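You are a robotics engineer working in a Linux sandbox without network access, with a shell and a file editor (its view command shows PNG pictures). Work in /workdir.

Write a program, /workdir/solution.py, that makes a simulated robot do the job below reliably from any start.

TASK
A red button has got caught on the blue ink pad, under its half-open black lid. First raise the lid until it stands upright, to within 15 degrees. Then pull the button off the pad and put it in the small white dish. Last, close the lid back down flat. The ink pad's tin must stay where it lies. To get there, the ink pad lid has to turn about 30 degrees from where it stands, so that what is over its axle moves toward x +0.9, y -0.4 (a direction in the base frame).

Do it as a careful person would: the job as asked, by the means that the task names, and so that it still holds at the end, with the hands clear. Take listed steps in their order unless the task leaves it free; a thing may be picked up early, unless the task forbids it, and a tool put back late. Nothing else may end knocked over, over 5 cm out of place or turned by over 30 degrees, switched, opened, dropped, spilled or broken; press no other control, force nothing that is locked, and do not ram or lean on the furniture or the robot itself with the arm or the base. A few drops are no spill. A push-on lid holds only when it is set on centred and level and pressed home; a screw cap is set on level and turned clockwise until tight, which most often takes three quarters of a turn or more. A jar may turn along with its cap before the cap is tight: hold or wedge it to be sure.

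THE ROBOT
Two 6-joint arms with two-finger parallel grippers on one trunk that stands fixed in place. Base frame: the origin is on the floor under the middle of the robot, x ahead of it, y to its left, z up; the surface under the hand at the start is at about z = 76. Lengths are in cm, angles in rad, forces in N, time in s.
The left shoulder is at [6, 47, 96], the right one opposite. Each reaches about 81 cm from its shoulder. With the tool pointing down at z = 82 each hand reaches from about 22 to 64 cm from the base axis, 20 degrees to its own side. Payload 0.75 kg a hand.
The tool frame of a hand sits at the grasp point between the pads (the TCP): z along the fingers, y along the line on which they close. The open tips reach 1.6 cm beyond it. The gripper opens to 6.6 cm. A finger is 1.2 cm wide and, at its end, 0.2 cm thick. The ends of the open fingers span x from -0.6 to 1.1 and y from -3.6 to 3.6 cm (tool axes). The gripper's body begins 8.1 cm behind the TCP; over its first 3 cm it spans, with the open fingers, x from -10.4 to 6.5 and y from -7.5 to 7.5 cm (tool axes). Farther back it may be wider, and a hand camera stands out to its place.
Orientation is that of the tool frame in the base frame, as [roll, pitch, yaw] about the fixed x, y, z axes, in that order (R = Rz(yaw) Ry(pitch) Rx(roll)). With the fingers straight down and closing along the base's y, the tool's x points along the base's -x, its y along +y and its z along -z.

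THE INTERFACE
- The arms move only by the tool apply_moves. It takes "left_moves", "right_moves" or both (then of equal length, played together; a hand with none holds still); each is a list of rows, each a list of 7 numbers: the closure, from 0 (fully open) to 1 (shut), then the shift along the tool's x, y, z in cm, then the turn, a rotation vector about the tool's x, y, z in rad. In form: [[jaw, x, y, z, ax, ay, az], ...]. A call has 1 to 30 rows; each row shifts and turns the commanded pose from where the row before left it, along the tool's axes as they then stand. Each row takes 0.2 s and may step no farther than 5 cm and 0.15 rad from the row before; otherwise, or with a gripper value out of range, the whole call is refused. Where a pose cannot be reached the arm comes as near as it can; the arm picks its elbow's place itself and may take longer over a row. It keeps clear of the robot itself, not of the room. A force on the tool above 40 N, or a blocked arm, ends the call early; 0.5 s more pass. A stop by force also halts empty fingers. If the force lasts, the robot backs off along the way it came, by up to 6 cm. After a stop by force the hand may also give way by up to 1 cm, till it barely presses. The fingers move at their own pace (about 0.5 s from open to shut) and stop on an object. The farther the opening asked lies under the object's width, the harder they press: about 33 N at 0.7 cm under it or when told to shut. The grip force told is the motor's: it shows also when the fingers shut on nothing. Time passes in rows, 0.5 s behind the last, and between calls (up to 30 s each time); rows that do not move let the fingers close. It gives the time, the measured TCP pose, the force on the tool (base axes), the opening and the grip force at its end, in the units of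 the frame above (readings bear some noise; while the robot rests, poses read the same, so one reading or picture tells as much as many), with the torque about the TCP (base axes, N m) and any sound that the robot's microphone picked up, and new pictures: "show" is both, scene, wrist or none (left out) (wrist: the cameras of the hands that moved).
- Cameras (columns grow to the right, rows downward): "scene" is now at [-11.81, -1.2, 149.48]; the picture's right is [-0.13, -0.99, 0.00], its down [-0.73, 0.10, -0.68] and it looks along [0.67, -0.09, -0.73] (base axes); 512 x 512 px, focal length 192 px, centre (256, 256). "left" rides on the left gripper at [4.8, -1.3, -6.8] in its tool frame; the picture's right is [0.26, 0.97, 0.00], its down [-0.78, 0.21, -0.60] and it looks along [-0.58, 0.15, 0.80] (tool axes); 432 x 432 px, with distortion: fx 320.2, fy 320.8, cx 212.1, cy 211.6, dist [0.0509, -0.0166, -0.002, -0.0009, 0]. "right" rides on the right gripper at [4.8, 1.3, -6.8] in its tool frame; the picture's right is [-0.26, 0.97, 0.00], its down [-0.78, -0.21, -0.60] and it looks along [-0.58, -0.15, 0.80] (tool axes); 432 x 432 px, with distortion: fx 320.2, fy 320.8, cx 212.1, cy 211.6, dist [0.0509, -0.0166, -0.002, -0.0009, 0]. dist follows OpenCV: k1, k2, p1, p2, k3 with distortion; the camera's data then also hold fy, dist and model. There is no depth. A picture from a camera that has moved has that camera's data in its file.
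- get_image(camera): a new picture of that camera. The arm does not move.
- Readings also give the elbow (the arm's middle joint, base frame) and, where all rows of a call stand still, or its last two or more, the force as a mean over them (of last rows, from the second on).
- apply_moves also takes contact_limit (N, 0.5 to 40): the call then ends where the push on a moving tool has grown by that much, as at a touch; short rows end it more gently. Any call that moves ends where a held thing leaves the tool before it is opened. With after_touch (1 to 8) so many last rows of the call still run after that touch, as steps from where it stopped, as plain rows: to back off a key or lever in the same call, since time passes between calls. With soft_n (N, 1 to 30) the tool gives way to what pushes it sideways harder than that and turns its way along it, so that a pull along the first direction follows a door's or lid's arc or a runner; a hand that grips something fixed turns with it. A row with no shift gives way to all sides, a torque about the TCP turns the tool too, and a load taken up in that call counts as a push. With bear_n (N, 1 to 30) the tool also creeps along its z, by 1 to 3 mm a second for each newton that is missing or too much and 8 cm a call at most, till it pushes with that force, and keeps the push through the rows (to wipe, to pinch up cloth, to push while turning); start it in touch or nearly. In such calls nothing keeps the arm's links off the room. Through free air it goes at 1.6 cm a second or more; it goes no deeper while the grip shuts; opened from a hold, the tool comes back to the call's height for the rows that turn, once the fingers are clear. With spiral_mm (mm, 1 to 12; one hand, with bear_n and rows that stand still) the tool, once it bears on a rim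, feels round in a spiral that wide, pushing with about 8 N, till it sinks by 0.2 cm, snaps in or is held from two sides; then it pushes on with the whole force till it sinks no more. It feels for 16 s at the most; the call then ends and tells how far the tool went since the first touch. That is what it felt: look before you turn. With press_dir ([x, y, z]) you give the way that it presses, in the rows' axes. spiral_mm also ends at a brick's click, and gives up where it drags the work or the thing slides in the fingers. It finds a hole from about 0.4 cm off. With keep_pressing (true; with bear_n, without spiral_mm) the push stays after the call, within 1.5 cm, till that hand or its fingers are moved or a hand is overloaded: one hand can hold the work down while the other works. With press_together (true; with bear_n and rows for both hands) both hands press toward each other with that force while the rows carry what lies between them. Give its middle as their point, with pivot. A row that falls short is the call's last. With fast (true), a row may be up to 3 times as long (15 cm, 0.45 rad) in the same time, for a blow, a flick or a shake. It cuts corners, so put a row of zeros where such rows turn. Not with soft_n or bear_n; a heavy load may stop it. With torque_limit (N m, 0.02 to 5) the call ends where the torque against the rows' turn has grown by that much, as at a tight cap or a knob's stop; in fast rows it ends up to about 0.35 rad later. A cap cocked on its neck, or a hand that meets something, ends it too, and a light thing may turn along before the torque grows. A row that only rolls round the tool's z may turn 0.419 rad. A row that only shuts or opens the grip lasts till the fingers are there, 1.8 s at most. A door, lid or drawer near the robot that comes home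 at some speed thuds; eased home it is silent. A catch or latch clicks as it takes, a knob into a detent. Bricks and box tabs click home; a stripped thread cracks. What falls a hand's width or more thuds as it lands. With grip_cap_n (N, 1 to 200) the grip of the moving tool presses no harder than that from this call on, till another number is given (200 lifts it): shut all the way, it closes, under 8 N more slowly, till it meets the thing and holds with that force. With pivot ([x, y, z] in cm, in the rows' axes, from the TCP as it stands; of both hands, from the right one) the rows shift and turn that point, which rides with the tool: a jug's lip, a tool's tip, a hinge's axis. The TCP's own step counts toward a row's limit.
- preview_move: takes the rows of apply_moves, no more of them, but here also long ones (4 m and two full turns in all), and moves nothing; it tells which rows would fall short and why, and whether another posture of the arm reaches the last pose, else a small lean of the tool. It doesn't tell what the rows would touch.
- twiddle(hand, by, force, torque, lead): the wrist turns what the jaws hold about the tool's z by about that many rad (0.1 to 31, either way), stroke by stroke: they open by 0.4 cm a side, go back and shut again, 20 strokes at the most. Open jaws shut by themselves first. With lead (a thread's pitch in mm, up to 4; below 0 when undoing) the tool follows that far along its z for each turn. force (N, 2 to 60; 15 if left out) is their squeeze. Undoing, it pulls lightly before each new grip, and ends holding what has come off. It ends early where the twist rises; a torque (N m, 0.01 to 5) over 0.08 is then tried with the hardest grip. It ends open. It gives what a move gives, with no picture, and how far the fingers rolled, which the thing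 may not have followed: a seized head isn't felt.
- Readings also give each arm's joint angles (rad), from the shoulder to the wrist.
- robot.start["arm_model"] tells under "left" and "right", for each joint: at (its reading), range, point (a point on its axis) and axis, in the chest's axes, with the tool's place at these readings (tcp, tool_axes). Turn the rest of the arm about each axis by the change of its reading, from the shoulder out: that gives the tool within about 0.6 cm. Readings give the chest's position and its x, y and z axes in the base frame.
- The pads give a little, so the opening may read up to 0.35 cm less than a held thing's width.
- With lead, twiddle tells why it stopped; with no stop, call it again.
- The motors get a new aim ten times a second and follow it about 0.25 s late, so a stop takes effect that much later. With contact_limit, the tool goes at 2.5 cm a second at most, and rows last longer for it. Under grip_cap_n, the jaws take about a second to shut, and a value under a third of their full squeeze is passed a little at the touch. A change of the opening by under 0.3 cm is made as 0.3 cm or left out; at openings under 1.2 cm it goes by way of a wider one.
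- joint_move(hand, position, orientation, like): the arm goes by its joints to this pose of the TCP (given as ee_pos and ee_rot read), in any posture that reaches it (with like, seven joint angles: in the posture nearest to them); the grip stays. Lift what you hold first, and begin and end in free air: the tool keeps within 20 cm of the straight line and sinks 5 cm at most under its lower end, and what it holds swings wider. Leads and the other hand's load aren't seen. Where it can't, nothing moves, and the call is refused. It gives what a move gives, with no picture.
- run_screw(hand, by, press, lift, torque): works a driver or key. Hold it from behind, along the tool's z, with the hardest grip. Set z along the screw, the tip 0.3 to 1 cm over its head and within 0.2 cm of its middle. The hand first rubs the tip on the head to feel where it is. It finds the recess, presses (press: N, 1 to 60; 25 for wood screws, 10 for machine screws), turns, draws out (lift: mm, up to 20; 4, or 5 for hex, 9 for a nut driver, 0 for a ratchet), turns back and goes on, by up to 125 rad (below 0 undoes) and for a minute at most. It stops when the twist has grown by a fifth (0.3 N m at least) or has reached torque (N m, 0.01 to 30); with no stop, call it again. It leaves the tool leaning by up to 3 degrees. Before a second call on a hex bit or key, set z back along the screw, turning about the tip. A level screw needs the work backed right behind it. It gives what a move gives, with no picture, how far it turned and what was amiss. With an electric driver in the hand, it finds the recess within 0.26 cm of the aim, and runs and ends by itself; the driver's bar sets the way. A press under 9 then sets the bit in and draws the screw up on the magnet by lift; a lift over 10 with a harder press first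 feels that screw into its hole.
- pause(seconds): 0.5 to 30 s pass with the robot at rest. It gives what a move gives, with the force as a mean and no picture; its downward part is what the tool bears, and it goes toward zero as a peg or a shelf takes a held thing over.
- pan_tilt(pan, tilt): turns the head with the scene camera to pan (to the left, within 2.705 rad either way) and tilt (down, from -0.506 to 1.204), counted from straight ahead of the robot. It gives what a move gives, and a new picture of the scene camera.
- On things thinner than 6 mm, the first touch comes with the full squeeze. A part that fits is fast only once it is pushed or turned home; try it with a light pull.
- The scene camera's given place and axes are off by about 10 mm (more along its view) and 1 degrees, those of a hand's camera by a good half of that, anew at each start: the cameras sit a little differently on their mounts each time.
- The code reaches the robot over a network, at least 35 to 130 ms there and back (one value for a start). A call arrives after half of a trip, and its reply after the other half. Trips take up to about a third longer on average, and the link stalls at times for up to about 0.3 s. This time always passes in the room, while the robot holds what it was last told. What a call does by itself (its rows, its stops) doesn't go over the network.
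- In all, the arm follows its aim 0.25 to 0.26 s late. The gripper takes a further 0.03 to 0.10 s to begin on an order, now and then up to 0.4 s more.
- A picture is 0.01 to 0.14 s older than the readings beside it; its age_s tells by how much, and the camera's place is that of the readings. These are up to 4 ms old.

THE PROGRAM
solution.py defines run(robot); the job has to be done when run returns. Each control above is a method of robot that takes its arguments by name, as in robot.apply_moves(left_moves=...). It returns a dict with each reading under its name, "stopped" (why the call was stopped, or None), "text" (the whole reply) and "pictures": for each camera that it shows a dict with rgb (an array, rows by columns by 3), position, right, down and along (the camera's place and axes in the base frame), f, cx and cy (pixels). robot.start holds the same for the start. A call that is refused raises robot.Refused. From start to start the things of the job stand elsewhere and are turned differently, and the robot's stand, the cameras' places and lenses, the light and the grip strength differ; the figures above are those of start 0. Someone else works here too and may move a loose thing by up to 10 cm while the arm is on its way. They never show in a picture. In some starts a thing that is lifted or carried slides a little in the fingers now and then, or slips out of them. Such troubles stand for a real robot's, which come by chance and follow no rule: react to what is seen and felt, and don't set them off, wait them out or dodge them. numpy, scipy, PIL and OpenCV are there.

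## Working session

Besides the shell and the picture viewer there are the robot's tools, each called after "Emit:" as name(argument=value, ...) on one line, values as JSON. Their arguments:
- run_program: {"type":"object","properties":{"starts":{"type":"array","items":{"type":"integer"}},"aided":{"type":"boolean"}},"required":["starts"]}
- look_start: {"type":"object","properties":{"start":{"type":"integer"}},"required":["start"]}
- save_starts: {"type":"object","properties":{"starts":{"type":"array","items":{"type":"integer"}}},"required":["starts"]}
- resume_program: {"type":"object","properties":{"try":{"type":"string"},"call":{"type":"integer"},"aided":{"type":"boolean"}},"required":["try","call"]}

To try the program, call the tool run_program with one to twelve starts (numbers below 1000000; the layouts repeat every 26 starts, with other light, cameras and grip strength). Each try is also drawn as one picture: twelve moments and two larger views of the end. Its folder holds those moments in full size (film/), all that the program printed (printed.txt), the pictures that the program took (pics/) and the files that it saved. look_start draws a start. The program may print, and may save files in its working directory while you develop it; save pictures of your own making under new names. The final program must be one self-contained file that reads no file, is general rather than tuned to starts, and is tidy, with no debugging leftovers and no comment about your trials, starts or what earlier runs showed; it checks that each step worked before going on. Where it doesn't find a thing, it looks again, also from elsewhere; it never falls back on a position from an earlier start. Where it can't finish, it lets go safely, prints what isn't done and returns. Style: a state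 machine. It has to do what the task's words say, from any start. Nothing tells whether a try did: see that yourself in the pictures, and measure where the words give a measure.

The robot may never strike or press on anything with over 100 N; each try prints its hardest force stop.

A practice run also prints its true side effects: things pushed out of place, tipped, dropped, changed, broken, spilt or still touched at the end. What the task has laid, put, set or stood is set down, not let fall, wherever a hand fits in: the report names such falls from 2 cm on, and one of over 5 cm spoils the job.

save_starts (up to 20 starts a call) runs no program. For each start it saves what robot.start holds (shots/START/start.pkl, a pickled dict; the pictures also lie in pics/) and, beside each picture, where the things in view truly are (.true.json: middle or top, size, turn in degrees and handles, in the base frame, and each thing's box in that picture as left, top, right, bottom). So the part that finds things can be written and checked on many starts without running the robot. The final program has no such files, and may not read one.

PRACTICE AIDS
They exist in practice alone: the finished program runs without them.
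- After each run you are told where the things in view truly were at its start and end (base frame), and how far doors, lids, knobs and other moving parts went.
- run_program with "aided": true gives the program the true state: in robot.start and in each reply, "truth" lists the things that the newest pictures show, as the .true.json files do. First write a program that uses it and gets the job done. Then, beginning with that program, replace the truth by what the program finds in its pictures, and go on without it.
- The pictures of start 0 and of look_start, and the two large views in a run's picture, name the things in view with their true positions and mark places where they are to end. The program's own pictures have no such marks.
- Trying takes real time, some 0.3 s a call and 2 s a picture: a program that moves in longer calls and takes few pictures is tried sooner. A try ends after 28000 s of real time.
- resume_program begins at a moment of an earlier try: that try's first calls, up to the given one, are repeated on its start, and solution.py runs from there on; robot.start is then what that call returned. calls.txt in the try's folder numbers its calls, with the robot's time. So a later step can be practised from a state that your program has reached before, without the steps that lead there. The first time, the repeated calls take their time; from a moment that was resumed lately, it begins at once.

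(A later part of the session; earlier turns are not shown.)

```bash
cd /workdir && cat src/a_head.py src/a2_const.py src/b_geom.py src/c_vision.py
```

```text
"""Raise the ink pad's lid, move the button to the white dish, close the lid.

The arms' readings are off by about a centimetre and some degrees, so every
fine move is measured with the camera of the hand that makes it: against that
hand's own fingertips and against the known shape of the thing it works on.
Lengths are in cm, angles in rad unless a name says otherwise.
"""
from collections import Counter

import cv2
import numpy as np
from scipy.ndimage import gaussian_filter, gaussian_filter1d, map_coordinates
from scipy.spatial.transform import Rotation

rad = np.radians
UP = np.array([0.0, 0.0, 1.0])
FINGERS_DOWN = np.diag([-1.0, 1.0, -1.0])


# The hand. The tip frame has the tool's axes and lies midway between the fingers' ends.
TIP = [0.39, 0.0, 1.6]
FULL_OPENING = 6.6
FINGER_HALF_WIDTH, FINGER_THICKNESS = 0.48, 0.29
FINGER_FRONT, FINGER_BACK, FINGER_OUTSIDE, FINGER_INSIDE = 0.345, 0.207, 0.418, 0.095  # slopes of its faces
FINGER_HEEL = (0.7, 0.07)  # how far behind and below the tip a finger touches down
HAND_BODY = [[-10.8, -7.5, -12.7], [6.1, 7.5, -9.7]]
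HAND_CAMERA = [[2.4, -3.5, -9.7], [6.4, 3.5, -7.4]]

# The arm. Friction leaves each joint this far from its aim.
LAG_MIDDLE = [0.0, 0.012, -0.004, 0.001, 0.006, 0.0]
LAG_HALF_WIDTH = [0.0035, 0.019, 0.009, 0.003, 0.0045, 0.004]
LAG_DRIFT = [0.0012, 0.004, 0.004, 0.0012, 0.0025, 0.0012]
LEAST_TURN = [0.0007, 0.0007, 0.0012, 0.002, 0.002, 0.003]
RESERVE = 4.0  # of the arm's stretch: nearer to straight, its friction reads as a large force
ROW_TIME = 0.2
BRISK, STEADY, GENTLE = 18.0, 9.0, 3.0  # cm/s
SINK_STEP = 0.15
GRIP_FORCE = 20.0

# The things, as boxes (two corners) or rings (middle radius, half thickness).
TABLE = 76.0
TIN = [[-3.6, -5.5, 0.0], [3.6, 5.5, 0.83]]
FELT = [[-3.12, -5.04, 0.83], [3.12, 5.04, 1.2]]
LID = [[-7.4, -5.53, 0.03], [-0.13, 5.53, 0.77]]
HINGE = [3.75, 0.0, 0.8]
OPENS_TOWARD = [0.9, -0.4, 0.0]
BUTTON = (0.895, 0.2)
DISH_RIM = (4.38, 0.12)
DISH_HEIGHT, DISH_DEPTH, DISH_FOOT = 3.1, 2.1, 2.6

# Places of the fingertips.
PARKING = [26.0, 31.0, 97.0]
OVERHEAD = TABLE + 11.5
CARRYING, HOVERING = TABLE + 4.7, TABLE + 5.8
PAD_LOOKOUTS = [[-10, 0, 12.5], [-16, 0, 20], [-10, 0, 12.5], [-12, 4, 15], [-12, -4, 15]]  # in the pad's frame
TABLE_LOOKOUTS = [[28, 16, 102], [28, 2, 102], [18, 8, 102]]  # y toward the hand's own side

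# The job.
UPRIGHT, UPRIGHT_RANGE, FLAT = rad(91), (rad(84), rad(97)), rad(3)
LOWEST_PUSH, FARTHEST_PULL = rad(30), rad(152)  # of the lid: beyond these no finger fits under it
PUSH_LEAN, MOST_LEAN = rad(26), rad(45)
PICK_OPENING = 3.0
GRIP_AHEAD = (rad([0, 10, 25]), [0.05, 0.3, 0.48])  # of the button, by lean: a leaning finger is lowest at its heel
CLOSE_LOOKS, MOST_VISITS = 3, 16

# ---------------------------------------------------------------- geometry

def turn(vector):
    return Rotation.from_rotvec(vector).as_matrix()


def turn_between(start, end):
    """The rotation vector, in base axes, that takes one orientation to another."""
    return Rotation.from_matrix(end @ start.T).as_rotvec()


def unit(vector):
    return vector / np.maximum(np.linalg.norm(vector, axis=-1, keepdims=True), 1e-12)


def bearing(vector):
    return np.arctan2(vector[1], vector[0])


def level(angle):
    return np.array([np.cos(angle), np.sin(angle), 0.0])


def apart(first, second):
    return np.linalg.norm(np.subtract(first, second)[:2])


def at_height(point, height):
    return np.array([*point[:2], height])


def attitude(heading, lean=0.0):
    """Tool axes with the camera looking along heading and the fingers leaning that way."""
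    return turn(UP * heading) @ turn([0.0, -lean, 0.0]) @ FINGERS_DOWN


def forward_of(axes):
    """The level direction in which the camera of a tool with these axes looks."""
    return unit(np.cross(axes[:, 1], UP))


def lean_of(axes):
    return np.arctan2(np.hypot(axes[0, 2], axes[1, 2]), -axes[2, 2])


class Pose:
    """A frame: its origin p and its axes, the columns of R."""

    def __init__(self, p, R):
        self.p, self.R = np.array(p, float), np.array(R, float)

    def __mul__(self, other):
        return Pose(self.place(other.p), self.R @ other.R)

    def inverse(self):
        return Pose(-self.p @ self.R, self.R.T)

    def place(self, points):
        return np.asarray(points) @ self.R.T + self.p

    def local(self, points):
        return (np.asarray(points) - self.p) @ self.R

    def moved(self, shift, rotation=(0.0, 0.0, 0.0)):
        return Pose(self.p + shift, turn(rotation) @ self.R)

    def toward(self, other, part):
        return self.moved((other.p - self.p) * part, turn_between(self.R, other.R) * part)


class Chain:
    """Kinematics of one arm, in the frame of its readings."""

    def __init__(self, model, chest):
        self.joints = [i for i, (low, high) in enumerate(model["range"]) if high > low]
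        self.zero, self.limits, points, axes = (
            np.array(model[key], float)[self.joints] for key in ("at", "range", "point", "axis"))
        self.points, self.axes = chest.place(points), unit(axes @ chest.R.T)
        tool_axes = Rotation.from_matrix(np.transpose(model["tool_axes"])).as_matrix()
        self.tool = chest * Pose(model["tcp"], tool_axes)
        self.shoulder = self.points[1]
        self.wrist = self.tool.local(self.points[4])
        self.span = np.linalg.norm(np.diff(self.points[[1, 2, 4]], axis=0), axis=1).sum()

    def forward(self, angles):
        """The tool's pose and its Jacobian."""
        frame, points, axes = Pose(np.zeros(3), np.eye(3)), [], []
        turns = turn(self.axes * (angles - self.zero)[:, None])
        for point, axis, R in zip(self.points, self.axes, turns):
            points.append(frame.place(point))
            axes.append(frame.R @ axis)
            frame = frame * Pose(point - R @ point, R)
        tool = frame * self.tool
        return tool, np.hstack([np.cross(axes, tool.p - np.array(points)), axes]).T

    def inverse(self, pose, seed):
        """The joint angles next to seed that reach pose, or None."""
        angles = np.array(seed, float)
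        for _ in range(40):
            tool, jacobian = self.forward(angles)
            miss = np.r_[pose.p - tool.p, turn_between(tool.R, pose.R)]
            if np.abs(miss).max() < 1e-4:
                inside = (angles > self.limits[:, 0]) & (angles < self.limits[:, 1])
                return angles if inside.all() else None
            step = np.linalg.lstsq(jacobian, miss, rcond=None)[0]
            angles += step * min(1.0, 0.3 / np.abs(step).max())
        return None

    def slack(self, pose):
        """How much farther the wrist could be stretched at this pose."""
        return self.span - np.linalg.norm(pose.place(self.wrist) - self.shoulder)


# ---------------------------------------------------------------- pictures

class View:
    """One picture, the pose of its camera, and the fingers that hide part of it."""

    def __init__(self, picture, pose=None, fingers=None):
        self.rgb = gaussian_filter(picture["rgb"].astype(np.float32), (0.7, 0.7, 0))
        self.focal = np.array([picture["f"], picture.get("fy", picture["f"])], float)
        self.middle = np.array([picture["cx"], picture["cy"]], float)
        self.dist = np.array(picture.get("dist", np.zeros(5)), float)
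        self.size = np.array(self.rgb.shape[1::-1])
        axes = np.column_stack([picture[key] for key in ("right", "down", "along")])
        self.pose = pose or Pose(picture["position"], Rotation.from_matrix(axes).as_matrix())
        self.fingers = fingers

    def pixels(self, points):
        """Where points, given in the camera's frame, lie in the picture."""
        flat = np.clip(points[..., :2] / np.maximum(points[..., 2:], 0.1), -2.0, 2.0)
        x, y = flat[..., 0], flat[..., 1]
        k1, k2, p1, p2, k3 = self.dist
        r = x * x + y * y
        gain = 1 + np.minimum(r, 1.5) * (k1 + np.minimum(r, 1.5) * (k2 + r * k3))
        return np.stack([x * gain + 2 * p1 * x * y + p2 * (r + 2 * x * x),
                         y * gain + p1 * (r + 2 * y * y) + 2 * p2 * x * y], -1) * self.focal + self.middle

    def rays(self, pixels):
        """The rays, in the camera's frame, through these pixels."""
        pixels = np.asarray(pixels, float)
        rays = np.concatenate([(pixels - self.middle) / self.focal, np.ones_like(pixels[..., :1])], -1)
        for _ in range(4):
            rays[..., :2] += (pixels - self.pixels(rays)) / self.focal
        return rays

    def on_level(self, pixels, height):
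        """Where the rays through these pixels meet a level plane."""
        rays = self.rays(pixels) @ self.pose.R.T
        return self.pose.p + rays * (height - self.pose.p[2]) / np.minimum(rays[..., 2:], -1e-3)

    def sees(self, points, margin=4.0):
        """Which points, given in the camera's frame, are in the picture and clear of the fingers."""
        pixels = self.pixels(points)
        seen = (points[..., 2] > 1) & ((pixels > margin) & (pixels < self.size - 1 - margin)).all(-1)
        if self.fingers is not None:
            seen &= ~self.fingers.hide(points, margin / self.focal[0])
        return seen

    def blobs(self, mask, smallest):
        """The pixels of each connected patch of a mask, the largest first."""
        count, labels, stats, _ = cv2.connectedComponentsWithStats(mask.astype(np.uint8))
        order = sorted(range(1, count), key=lambda i: -stats[i, cv2.CC_STAT_AREA])
        return [np.argwhere(labels == i)[:, ::-1] for i in order[:12] if stats[i, cv2.CC_STAT_AREA] >= smallest]


def sample(image, pixels):
    return map_coordinates(image, [pixels[..., 1], pixels[..., 0]], order=1, mode="nearest")


def outline_in(view, model, params):
    """The visible part of a model's outline: which of its points, where, and their normals.

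    model.points gives each point with a neighbour along the outline; model.sides
    tells on which side of it one of model.images is brighter, and which image.
    """
    points = model.points(params)
    side, image = model.sides(params)
    chosen = np.flatnonzero((side != 0) & view.sees(points[0]))
    here, ahead = view.pixels(points[:, chosen])
    normals = unit((ahead - here)[:, ::-1] * [-1, 1]) * side[chosen, None]
    return chosen, here, normals, image[chosen]


def profiles(model, here, normals, image, offsets):
    pixels = here[:, None] + normals[:, None] * np.asarray(offsets)[:, None]
    values = np.zeros(pixels.shape[:2])
    for i, channel in enumerate(model.images):
        values[image == i] = sample(channel, pixels[image == i])
    return values


class Fit:
    """A model's parameters, moved from a guess until its outline lies on the picture's edges.

    spread is how far each may be off the guess; reaches are the search widths in
    pixels, round by round. support is the share of the outline that found an edge
    steeper than model.faintest; one that runs the wrong way counts model.reverse times.
    """

    def __init__(self, view, model, guess, spread, reaches):
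        self.view, self.model = view, model
        self.guess, self.spread = np.array(guess, float), np.array(spread, float)
        self.params, self.support, self.count = self.guess.copy(), 0.0, 0
        for reach in reaches:
            self.improve(reach)

    def improve(self, reach):
        chosen, here, normals, image = outline_in(self.view, self.model, self.params)
        self.support, self.count = 0.0, 0
        if len(chosen) < 10:
            return
        offsets = np.arange(-reach - 2, reach + 2.1, 0.25)
        slope = 4 * gaussian_filter1d(profiles(self.model, here, normals, image, offsets), 2.5, order=1)
        slope, offsets = np.maximum(slope, -self.model.reverse * slope)[:, 6:-6], offsets[6:-6]
        best = (slope * np.exp(-0.3 * (offsets / reach) ** 2)).argmax(1)
        found = (slope[np.arange(len(best)), best] > self.model.faintest) & (best > 0) & (best < len(offsets) - 1)
        if found.sum() < 10:
            return
        edges, normals = (here + normals * offsets[best, None])[found], normals[found]

        def misses(params):
            return ((self.view.pixels(self.model.points(params)[0, chosen[found]]) - edges) * normals).sum(1)

        scale = max(reach / 3, 0.6)
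        for _ in range(4):
            miss = misses(self.params)
            slopes = np.array([misses(self.params + step) - miss for step in np.diag(self.spread * 1e-3)]).T * 1e3
            weights = 0.15 / (scale ** 2 + miss ** 2)
            normal = slopes.T @ (slopes * weights[:, None]) + np.eye(len(self.params))
            pull = slopes.T @ (miss * weights) + (self.params - self.guess) / self.spread
            self.params = self.params - np.linalg.solve(normal, pull) * self.spread
        self.count = int((np.abs(misses(self.params)) < 1.5).sum())
        self.support = self.count / len(chosen)

    def merit(self):
        return self.count * self.support ** 2


# ---------------------------------------------------------------- the fingers

def finger_corners(opening, depth):
    """The corners of a cut through the +y finger, this far from its end, in the tip frame."""
    front, back = -FINGER_HALF_WIDTH - FINGER_FRONT * depth, FINGER_HALF_WIDTH + FINGER_BACK * depth
    inner = opening / 2 + FINGER_INSIDE * depth
    outer = opening / 2 + FINGER_THICKNESS + FINGER_OUTSIDE * depth
    return np.array([[front, inner, -depth], [back, inner, -depth], [back, outer, -depth], [front, outer, -depth]])


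class Fingers:
    """The outline of the fingertips; the parameters are the camera's place in the tip frame."""

    faintest, reverse = 3.0, 0.0

    def __init__(self, view, mount, opening):
        self.mount, self.images = mount, [view.rgb[..., 0]]
        end, front, back = (finger_corners(opening, depth) for depth in (0.0, 2.0, 1.5))
        self.lines = np.array([[end[1], end[0]], [end[0], front[0]], [back[2], end[2]]])
        self.lines = np.concatenate([self.lines, self.lines[:, ::-1] * [1, -1, 1]])
        parts = np.linspace(0.12, 0.88, 14)[None, None, :, None] + np.array([0, 0.01])[:, None, None, None]
        start, end = self.lines[:, :1], self.lines[:, 1:]
        self.outline = (start + (end - start) * parts).reshape(2, -1, 3)

    def points(self, params):
        return (self.outline - params[..., None, None, :]) @ self.mount.R

    def sides(self, params):
        count = self.outline.shape[1]
        return np.ones(count), np.zeros(count, int)

    def hide(self, points, margin):
        lines = self.mount.local(self.lines)
        outside = unit(points) @ unit(np.cross(lines[:, 0], lines[:, 1])).T > margin
        return ~outside[..., :3].any(-1) | ~outside[..., 3:].any(-1)


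def find_fingers(view, mount, opening):
    """Fit the fingertips in a picture of a camera that may sit a few cm off its mount."""
    model = Fingers(view, mount, opening)
    across, deep = np.arange(-1.65, 1.66, 0.15), np.arange(-3.3, 3.31, 0.3)
    shifts = np.stack(np.meshgrid(across, across, deep), -1).reshape(-1, 3) @ mount.R.T
    here, ahead = np.moveaxis(view.pixels(model.points(mount.p + shifts)[:, :, ::3]), 1, 0)
    normals = unit((ahead - here)[..., ::-1] * [-1, 1])
    image = np.log(model.images[0] + 20)
    contrast = sample(image, here + 5 * normals) - sample(image, here - 5 * normals)
    best = np.clip(contrast, -0.5, 0.5).sum(1).argmax()
    return Fit(view, model, mount.p + shifts[best], [0.5] * 3, (8, 4, 2, 2))


# ---------------------------------------------------------------- the ink pad

def lid_frame(angle):
    """The lid in the pad's frame: from the hinge, with -x along the lid and z out of its top."""
    return Pose(HINGE, turn([0.0, angle, 0.0]))


def blueness(view):
    red, green, blue = np.moveaxis(view.rgb, -1, 0)
    return (blue - np.maximum(red, green)) / (blue + 15)


class InkPad:
    """The outline of the tin, felt and lid.

    The parameters are a shift and a turn of the camera, and the lid's angle. The
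    pad's frame lies on the table under its middle, with x toward the hinge.
    """

    faintest, reverse = 3.0, 0.0
    BACKGROUND, BLACK, BLUE, RIM = range(4)

    def __init__(self, view, pad):
        self.camera = pad.inverse() * view.pose
        self.pixel, self.with_lid = 1 / view.focal[0], True
        self.images = [view.rgb[..., 0], view.rgb[..., 2] - view.rgb[..., 0]]
        self.blueness, self.boxes = blueness(view), np.array([TIN, FELT, LID])
        points, ways, owners = [], [], []
        for owner, (low, high) in enumerate(self.boxes):
            for axis in range(3):
                count = int((high[axis] - low[axis]) / 0.25)
                for picks in ((0, 0), (0, 1), (1, 0), (1, 1)):
                    edge = np.tile(np.where(np.insert(picks, axis, 0), high, low), (count, 1))
                    edge[:, axis] += (np.arange(count) + 0.5) / count * (high[axis] - low[axis])
                    points.extend(edge)
                    ways += [np.eye(3)[axis]] * count
                    owners += [owner] * count
        self.outline = np.array([points, np.array(points) + 0.01 * np.array(ways)])
        self.owners = np.array(owners)

    def camera_at(self, params):
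        return self.camera.moved(params[:3], params[3:6])

    def points(self, params):
        points = np.where((self.owners == 2)[:, None], lid_frame(params[6]).place(self.outline), self.outline)
        return self.camera_at(params).local(points)

    def first_hit(self, params, rays):
        """The colour that each ray from the camera meets first, and how far off."""
        camera = self.camera_at(params)
        distances = []
        for frame, box in zip((camera, camera, lid_frame(params[6]).inverse() * camera), self.boxes):
            walls = (box[:, None] - frame.p) / (rays @ frame.R.T + 1e-12)
            near, far = walls.min(0).max(1), walls.max(0).min(1)
            distances.append(np.where((near < far) & (near > 0), near, np.inf))
        distances.append(np.full(len(rays), 1e6))
        nearest = np.argmin(distances, 0)
        colours = np.array([self.BLACK, self.BLUE, self.BLACK, self.BACKGROUND])[nearest]
        colours[(nearest == 2) & (near == walls[0, :, 0])] = self.RIM
        return colours, np.min(distances, 0)

    def sides(self, params):
        here, ahead = self.points(params)
        rays, across = unit(here), unit(np.cross(here, ahead))
        in_front = self.first_hit(params, rays)[1] > np.linalg.norm(here, axis=1) - 0.02
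        colours = np.array([self.first_hit(params, rays + across * self.pixel * k)[0] for k in (-3.5, -0.2, 0.2, 3.5)])
        on_felt = self.owners == 1
        on_lip = (self.owners == 2) & (self.outline[0, :, ::2] == LID[0][::2]).all(1) & (params[6] > 0.5)
        bright = colours == np.select([on_felt, on_lip], [self.BLUE, self.RIM], self.BACKGROUND)
        side = (bright[2:].all(0) & ~bright[:2].any(0)).astype(int) - (bright[:2].all(0) & ~bright[2:].any(0))
        wanted = np.where(on_felt, self.outline[0, :, 2] == FELT[1][2], self.with_lid or self.owners == 0)
        return side * (in_front & wanted), on_felt.astype(int)

    def agreement(self, view, params):
        """The share of the felt that looks blue if the lid leaves it in view, and otherwise does not."""
        low, high = self.boxes[1]
        grid = np.stack(np.meshgrid(*np.linspace(low[:2], high[:2], 14)[1:-1].T, high[2]), -1).reshape(-1, 3)
        points = self.camera_at(params).local(grid)
        points = points[view.sees(points)]
        uncovered = self.first_hit(np.r_[params[:6], max(params[6], 0.0)], unit(points))[0] == self.BLUE
        return (uncovered == (sample(self.blueness, view.pixels(points)) > 0.2)).sum() / max(len(points), 1)

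    def slid_into_place(self, view, angle):
        """Parameters that slide the outline across the picture to where it parts dark from bright best."""
        params = np.r_[np.zeros(6), angle]
        chosen, here, normals, image = outline_in(view, self, params)
        ticks = np.arange(-60.0, 61, 4)
        slides = np.stack(np.meshgrid(ticks, ticks), -1).reshape(-1, 1, 2)
        inside, outside = (np.log(20 + sample(self.images[0], (here + k * normals)[image == 0] + slides))
                           for k in (-4, 4))
        slide = slides[np.clip(outside - inside, -0.4, 0.4).sum(1).argmax(), 0]
        params[:3] = -self.camera.R[:, :2] @ (slide / view.focal) * self.camera.local(np.zeros(3))[2]
        return params

    def likely_angles(self, view, params):
        """The few lid angles at which the lid's outline meets the most edges."""
        angles, scores = rad(np.arange(0, 181, 2.5)), []
        for angle in angles:
            chosen, here, normals, image = outline_in(view, self, np.r_[params[:6], angle])
            values = np.log(20 + np.abs(profiles(self, here, normals, image, np.arange(-3.0, 3.1))))
            scores.append(np.minimum((values[:, 3:] - values[:, :-3]).max(1), 0.5)[self.owners[chosen] == 2].sum())
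        padded = np.r_[-np.inf, scores, -np.inf]
        peaks = np.flatnonzero((padded[1:-1] >= padded[:-2]) & (padded[1:-1] > padded[2:]))
        return angles[sorted(peaks, key=lambda i: -scores[i])[:3]]


def felts_in(view):
    """Poses of the blue patches that have about the felt's size, the likeliest first."""
    image = blueness(view)
    mask = cv2.morphologyEx((image > 0.3).astype(np.uint8), cv2.MORPH_OPEN, np.ones((2, 2)))
    length, width = np.subtract(*FELT[::-1])[[1, 0]]
    found = []
    for blob in view.blobs(mask, 20):
        points = view.on_level(blob, TABLE + FELT[1][2])
        corners = cv2.boxPoints(cv2.minAreaRect(points[:, :2].astype(np.float32)))
        short, long = sorted(np.diff(corners[:3], axis=0), key=np.linalg.norm)
        misfit = abs(np.linalg.norm(long) / length - 1) + 0.5 * abs(np.linalg.norm(short) / width - 1)
        if misfit < 0.55:
            normal = np.cross([*long, 0.0], UP)
            heading = bearing(normal * np.sign(normal @ OPENS_TOWARD))
            found.append((misfit - 2 * image[blob[:, 1], blob[:, 0]].mean(),
                          Pose([*corners.mean(0), TABLE], turn(UP * heading))))
    return [pose for _, pose in sorted(found, key=lambda item: item[0])]


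def fit_pad(view, pad, angle):
    """Fit the whole pad where the camera's pose is roughly known; angle is the lid's expected one."""
    model = InkPad(view, pad)

    def fitted(guess, reaches=(14, 10, 6, 3, 2)):
        fit = Fit(view, model, guess, [1.0, 1.0, 1.0, 0.06, 0.06, 0.06, 0.1], reaches)
        if model.with_lid and model.agreement(view, fit.params) < 0.65:
            fit.support = 0.0
        return fit

    fits = [fitted(np.r_[np.zeros(6), angle])] + [fitted(model.slid_into_place(view, start)) for start in {0.0, angle}]
    guesses = [np.r_[np.zeros(6), max(angle, 1.0)]]
    for felt in felts_in(view)[:1]:
        aligned = felt.inverse() * view.pose
        guesses.append(np.r_[aligned.p - model.camera.p, turn_between(model.camera.R, aligned.R), max(angle, 1.0)])
    model.with_lid = False
    base = max(fits + [fitted(guess) for guess in guesses], key=Fit.merit)
    model.with_lid = True
    fits += [fitted(np.r_[base.params[:6], start], (5, 3, 2, 2)) for start in model.likely_angles(view, base.params)]
    return max(fits, key=Fit.merit)


# ---------------------------------------------------------------- the button and the dish

SPOKES = np.array([level(angle) for angle in rad(np.arange(0, 360, 4))])


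class Ring:
    """The outline of a round, nearly level rim, less what is hidden; the parameters are its middle and its tilt."""

    faintest = 2.5

    def __init__(self, view, shape, image, hidden, reverse):
        self.view, self.camera, (self.radius, self.tube) = view, view.pose, shape
        self.images, self.hidden, self.reverse = [image], hidden, reverse

    def points(self, params):
        R = turn([*params[3:], 0.0])
        spokes, tangents = SPOKES @ R.T, np.cross(UP, SPOKES) @ R.T
        core = params[:3] + self.radius * spokes
        edge = core + self.tube * unit(np.cross(core - self.camera.p, tangents))
        return self.camera.local([edge, edge + 0.01 * tangents])

    def sides(self, params):
        hidden = sample(self.hidden, self.view.pixels(self.points(params)[0]))
        return -1.0 * (hidden < 0.5), np.zeros(len(SPOKES), int)


def redness(view):
    """Above zero for red and pink, and about zero for white and for wood."""
    red, green, blue = np.moveaxis(view.rgb, -1, 0)
    return (red - np.maximum(green, blue) - 0.8 * np.maximum(green - blue, 0)) / (red + 15)


def buttons_in(view, height):
    """The middles of patches, red or paled by a reflection, that have about the button's size at this height."""
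    found = []
    for least in (0.38, 0.16):
        for blob in view.blobs(redness(view) > least, 3):
            points = view.on_level(blob, height)
            (x, y), radius = cv2.minEnclosingCircle(points[:, :2].astype(np.float32))
            if 0.4 < radius / sum(BUTTON) < 1.7 and all(apart([x, y, height], spot) > 0.5 for spot in found):
                found.append(np.array([x, y, height]))
    return found


def fit_button(view, middle):
    image = redness(view)
    red = np.clip(np.median(sample(image, view.pixels(view.pose.local(middle + 0.7 * SPOKES)))), 0.2, 0.5)
    model = Ring(view, BUTTON, 150 * np.clip(image / red, 0.2, 0.8), hidden=np.zeros_like(image), reverse=0.0)
    return Fit(view, model, np.r_[middle, 0, 0], [1.0, 1.0, 1.0, 0.04, 0.04], (10, 6, 3, 2, 2))


def dishes_in(view, near, within, leeway):
    """Places around a point where a round edge of the dish's size holds a plain white, the likeliest first.

    leeway is how far the camera's height may be off. Each place comes with a score from 0 to 1.
    """
    blur = np.clip(0.12 * view.focal[0] / np.linalg.norm(near - view.pose.p), 0.8, 2.5)
    palest, brightest = view.rgb.min(-1), view.rgb.max(-1)
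    slopes = blur * np.stack([gaussian_filter(np.log(20 + palest), blur, order) for order in ((0, 1), (1, 0))], -1)
    clear = view.sees(10 * view.rays(np.indices(view.size).T)) & (redness(view) < 0.22)
    plain = (clear & (np.abs(palest - gaussian_filter(palest, 2 * blur)) < 0.04 * (palest + 20))
             & (palest > 0.78 * brightest) & (palest > 0.35 * np.percentile(palest, 97)))

    across, heights = np.arange(-within, within, 0.3), TABLE + DISH_HEIGHT + np.arange(-leeway, leeway + 0.01, 0.4)
    places = np.stack(np.meshgrid(near[0] + across, near[1] + across, heights), -1).reshape(-1, 3)
    middles = view.pose.local(places)[:, None]
    rim = view.pixels(middles + sum(DISH_RIM) * SPOKES[::3] @ view.pose.R)
    inward = unit((np.roll(rim, -1, 1) - np.roll(rim, 1, 1))[..., ::-1] * [1, -1])
    inside = rim + (view.pixels(middles) - rim) * np.resize([0.25, 0.5, 0.75], rim.shape[1])[:, None]
    rim, inside = (tuple(np.clip(np.rint(pixels), 0, view.size - 1).astype(int).transpose(2, 0, 1)[::-1])
                   for pixels in (rim, inside))
    rise = (slopes[rim] * inward).sum(-1)
    edges = np.where(rise > 0, 1.0, 0.5) * (rise ** 2 / ((slopes[rim] ** 2).sum(-1) + 0.008 ** 2)) ** 4
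    scores = ((edges * clear[rim]).sum(1) / (clear[rim].sum(1) + 12)
              * plain[inside].sum(1) / (clear[inside].sum(1) + 3) * (middles[:, 0, 2] > 3))
    found = []
    for _ in range(5):
        found.append((places[scores.argmax()], scores.max()))
        scores[np.linalg.norm(places - found[-1][0], axis=1) < 1.0] = 0
    return found


def fit_dish(view, middle):
    button = cv2.dilate(1.0 * (redness(view) > 0.22), np.ones((9, 9)))
    model = Ring(view, DISH_RIM, view.rgb.mean(-1), hidden=button, reverse=0.5)
    return Fit(view, model, np.r_[middle, 0, 0], [1.0, 1.0, 1.0, 0.04, 0.04], (12, 8, 4, 2, 2))
```

```bash
cd /workdir && cat src/d_hand.py; cat dev/wrap.py
```

```text
# ---------------------------------------------------------------- the arms

class Trouble(Exception):
    """A step did not go as planned."""


class Friction:
    """How far each joint rests from its aim: a middle, less a half width against its last way."""

    def __init__(self):
        self.values = np.column_stack([LAG_MIDDLE, LAG_HALF_WIDTH])
        self.doubt = np.array([np.diag([2 * drift, 0.2 * half]) ** 2 for drift, half in zip(LAG_DRIFT, LAG_HALF_WIDTH)])

    def lag(self, ways):
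        return self.values[:, 0] - self.values[:, 1] * ways

    def learn(self, ways, lags, swing):
        """Take in the lags read after a move that turned some joint by swing."""
        self.doubt[:, 0, 0] += (np.array(LAG_DRIFT) * (0.4 + 5 * swing)) ** 2
        for joint in np.flatnonzero(ways):
            row, doubt = np.array([1.0, -ways[joint]]), self.doubt[joint]
            gain = doubt @ row / (row @ doubt @ row + 1.5e-3 ** 2)
            self.values[joint] += gain * (lags[joint] - row @ self.values[joint])
            doubt -= np.outer(gain, row @ doubt)


class Hand:
    """One arm, steered by the pose of its fingertips: the reading, righted by what its camera saw."""

    def __init__(self, robot, side):
        start = robot.start
        self.robot, self.side = robot, side
        self.chain = Chain(start["arm_model"][side], Pose(start["chest position"], np.transpose(start["chest axes"])))
        self.friction, self.righting, self.righted = Friction(), Pose(np.zeros(3), np.eye(3)), False
        self.note(start)
        self.aim, self.closure = self.reading, 0.0
        self.mount = self.tip.inverse() * View(start["pictures"][side]).pose
        self.home = Pose(np.multiply(PARKING, [1, np.sign(self.chain.shoulder[1]), 1]), attitude(0.0, rad(-15)))

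    def note(self, reply):
        axes = Rotation.from_euler("xyz", reply[f"{self.side}_ee_rot"]).as_matrix()
        self.reading = Pose(reply[f"{self.side}_ee_pos"], axes)
        self.opening = reply[f"{self.side}_gripper_width"]
        self.force = np.round(reply[f"{self.side}_ft_force"]).astype(int)  # DEV
        rough = np.array(reply[f"{self.side}_joint angles"])[self.chain.joints]
        exact = self.chain.inverse(self.reading, rough)
        self.angles = rough if exact is None else exact

    @property
    def tip(self):
        return Pose(self.reading.place(TIP) + self.righting.p, self.righting.R @ self.reading.R)

    def right_to(self, tip):
        """Take this as the fingertips' true pose."""
        self.righting = Pose(tip.p - self.reading.place(TIP), tip.R @ self.reading.R.T)
        self.righted = True

    def reading_at(self, tip):
        axes = self.righting.R.T @ tip.R
        return Pose(tip.p - self.righting.p - axes @ TIP, axes)

    def holds_button(self):
        return self.closure == 1.0 and 0.6 < self.opening / (2 * sum(BUTTON)) < 1.2

    def outward(self, point):
        return bearing(point - self.chain.shoulder)

    def reaches(self, tip):
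        return self.chain.slack(self.reading_at(tip)) > RESERVE

    def leaned_into_reach(self, tip):
        """This pose, with the fingers leaning away from the shoulder as far as it takes."""
        axis = np.cross(level(self.outward(tip.p)), UP)
        for lean in rad(np.arange(0, 61, 2)):
            if self.reaches(tip.moved(0.0, axis * lean)):
                break
        return tip.moved(0.0, axis * lean)

    def look(self):
        reply = self.robot.get_image(camera=self.side)
        view = View(reply["pictures"][self.side], self.tip * self.mount)
        view.fingers = Fingers(view, self.mount, self.opening)
        return view

    def rows_to(self, goal):
        """The rows that take the commanded pose to goal."""
        start, change, rows = self.aim, self.aim.inverse() * goal, []
        count = int(1 + max(np.linalg.norm(change.p) / 4.9, np.linalg.norm(turn_between(np.eye(3), change.R)) / 0.145))
        for part in np.arange(1, count + 1) / count:
            aim = start.toward(goal, part)
            step, self.aim = self.aim.inverse() * aim, aim
            rows.append([self.closure, *step.p.tolist(), *turn_between(np.eye(3), step.R).tolist()])
        return rows

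    def play(self, rows, **options):
        for first in range(0, len(rows), 30):
            reply = self.robot.apply_moves(**{f"{self.side}_moves": rows[first:first + 30]}, **options)
            self.note(reply)
            if reply["stopped"]:
                self.aim = self.reading
                raise Trouble(f"the {self.side} hand was stopped: {reply['stopped']}")

    def rest(self):
        return [self.closure] + [0.0] * 6

    def solve(self, tip, seed):
        angles = self.chain.inverse(self.reading_at(tip), seed)
        if angles is None:
            raise Trouble(f"the {self.side} hand can't reach {tip.p.round(1)}")
        return angles

    def follow(self, path):
        """Take the tip through these poses, a row each, aiming past them by the joints' friction."""
        course = [self.angles]
        for tip in path:
            course.append(self.solve(tip, course[-1]))
        rows, run = [], np.zeros(6)
        for before, after in zip(course, course[1:]):
            run = np.where((after - before) * run >= 0, run, 0.0) + after - before
            ways = np.sign(run) * (np.abs(run) > LEAST_TURN)
            aimed = after - self.friction.lag(ways)
            rows += self.rows_to(self.chain.forward(aimed)[0])
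        self.play(rows + [self.rest()])
        self.friction.learn(ways, self.angles - aimed, np.abs(course[-1] - course[0])[:5].max())
        print(f"        {self.side[0]} {len(rows):2d} at {self.tip.p} err {self.tip.p - path[-1].p} {np.degrees(turn_between(path[-1].R, self.tip.R)).round(1)} lag {np.rint((self.angles - aimed) * 1e3).astype(int)} ways {ways.astype(int)} open {self.opening} F {self.force}")  # DEV

    def move(self, goal, speed=BRISK):
        """Go straight to goal, starting and ending softly."""
        start = self.tip
        length = max(np.linalg.norm(goal.p - start.p), 20 * np.linalg.norm(turn_between(start.R, goal.R)))
        count = int(1 + np.pi / 2 * length / (speed * ROW_TIME))
        self.follow([start.toward(goal, (1 - np.cos(np.pi * k / count)) / 2) for k in range(1, count + 1)])

    def settle(self, goal, within, speed=GENTLE):
        """Move to goal, and once or twice more if the tip came to rest farther off than within."""
        for _ in range(3):
            self.move(goal, speed)
            if np.linalg.norm(self.tip.p - goal.p) < within:
                break

    def feel_down(self, height, doubt):
        """Go down in small steps till the tip stays behind at a touch, due within doubt of this height."""
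        step = self.solve(self.tip.moved(-SINK_STEP * UP), self.angles) - self.angles
        aimed = self.angles - self.friction.lag(np.sign(step) * (4 * np.abs(step) > LEAST_TURN))
        behind, touched = 0.0, False
        while not touched and self.tip.p[2] > height - doubt - SINK_STEP:
            before, aimed = self.tip.p[2], aimed + step
            self.play(self.rows_to(self.chain.forward(aimed)[0]) + [self.rest()])
            sunk = before - self.tip.p[2]
            behind = max(0.0, behind + SINK_STEP - sunk)
            print(f"        sink {sunk:.2f} behind {behind:.2f} at {self.tip.p} to {height:.2f} F {self.force}")  # DEV
            stalled = sunk < 0.3 * SINK_STEP and self.tip.p[2] < height + doubt
            touched = behind > (0.2 if stalled else 0.7)
        self.play(self.rows_to(self.aim.moved(behind * UP)))

    def travel(self, goal):
        """Go to goal over the top of everything."""
        start = self.tip
        if np.linalg.norm((goal.p - start.p)[:2]) > 3:
            if start.p[2] < OVERHEAD - 1:
                self.move(self.leaned_into_reach(Pose([*start.p[:2], OVERHEAD], start.R)))
            if goal.p[2] < OVERHEAD - 1:
                self.move(self.leaned_into_reach(Pose([*goal.p[:2], OVERHEAD], goal.R)))
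        self.move(self.leaned_into_reach(goal))

    def set_opening(self, opening, rows=1):
        """Open or shut the fingers over some rows."""
        closures = np.linspace(1 - self.opening / FULL_OPENING, 1 - opening / FULL_OPENING, rows + 1)[1:].clip(0, 1)
        self.closure = float(closures[-1])
        self.play([[float(closure)] + [0.0] * 6 for closure in (*closures, self.closure)], grip_cap_n=GRIP_FORCE)


# DEV wrapper
import pickle, traceback
np.set_printoptions(precision=2, suppress=True, linewidth=200)
class Spy:
    def __init__(s, robot):
        s._r = robot; s.start = robot.start; s.Refused = robot.Refused; s.log = []; s.n = 0; s.seen = {}; s.job = None
    def __getattr__(s, name):
        f = getattr(s._r, name)
        def call(**kw):
            r = f(**kw); s.n += 1
            for line in r["text"].splitlines():
                if any(w in line.lower() for w in ("sound", "thud", "click", "heard", "stopp", "short")): print("   !! call", s.n, line[:200])
            if r.get("pictures"):
                side = list(r["pictures"])[0]; h = {x.side: x for x in s.job.hands}.get(side)
                s.log.append(dict(n=s.n, t=r.get("time_s"), side=side, picture=r["pictures"][side], truth=r.get("truth"),
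                                  tip=h and (h.tip.p, h.tip.R), mount=h and (h.mount.p, h.mount.R), opening=h and h.opening,
                                  pad=s.job.pad and (s.job.pad.p, s.job.pad.R), lid=s.job.lid, button=s.job.button, dish=s.job.dish))
                print("    pic", len(s.log) - 1, "call", s.n, side, "t", r.get("time_s"))
            for t in r.get("truth") or []:
                if t["name"] in ("ink pad", "ink pad lid", "button", "white bead dish"):
                    now = (t["centre"], t.get("yaw"), t.get("tilt"), t.get("now"))
                    if s.seen.get(t["name"]) != now: print("   ## truth", t["name"], *now); s.seen[t["name"]] = now
            return r
        return call
def run(robot):
    spy = Spy(robot); spy.job = Job(spy)
    try: spy.job.run()
    except Exception: traceback.print_exc(); print(traceback.format_exc())
    pickle.dump(spy.log, open("log.pkl", "wb"))
    if QUIET: print(" " * 3000)
QUIET = True
```

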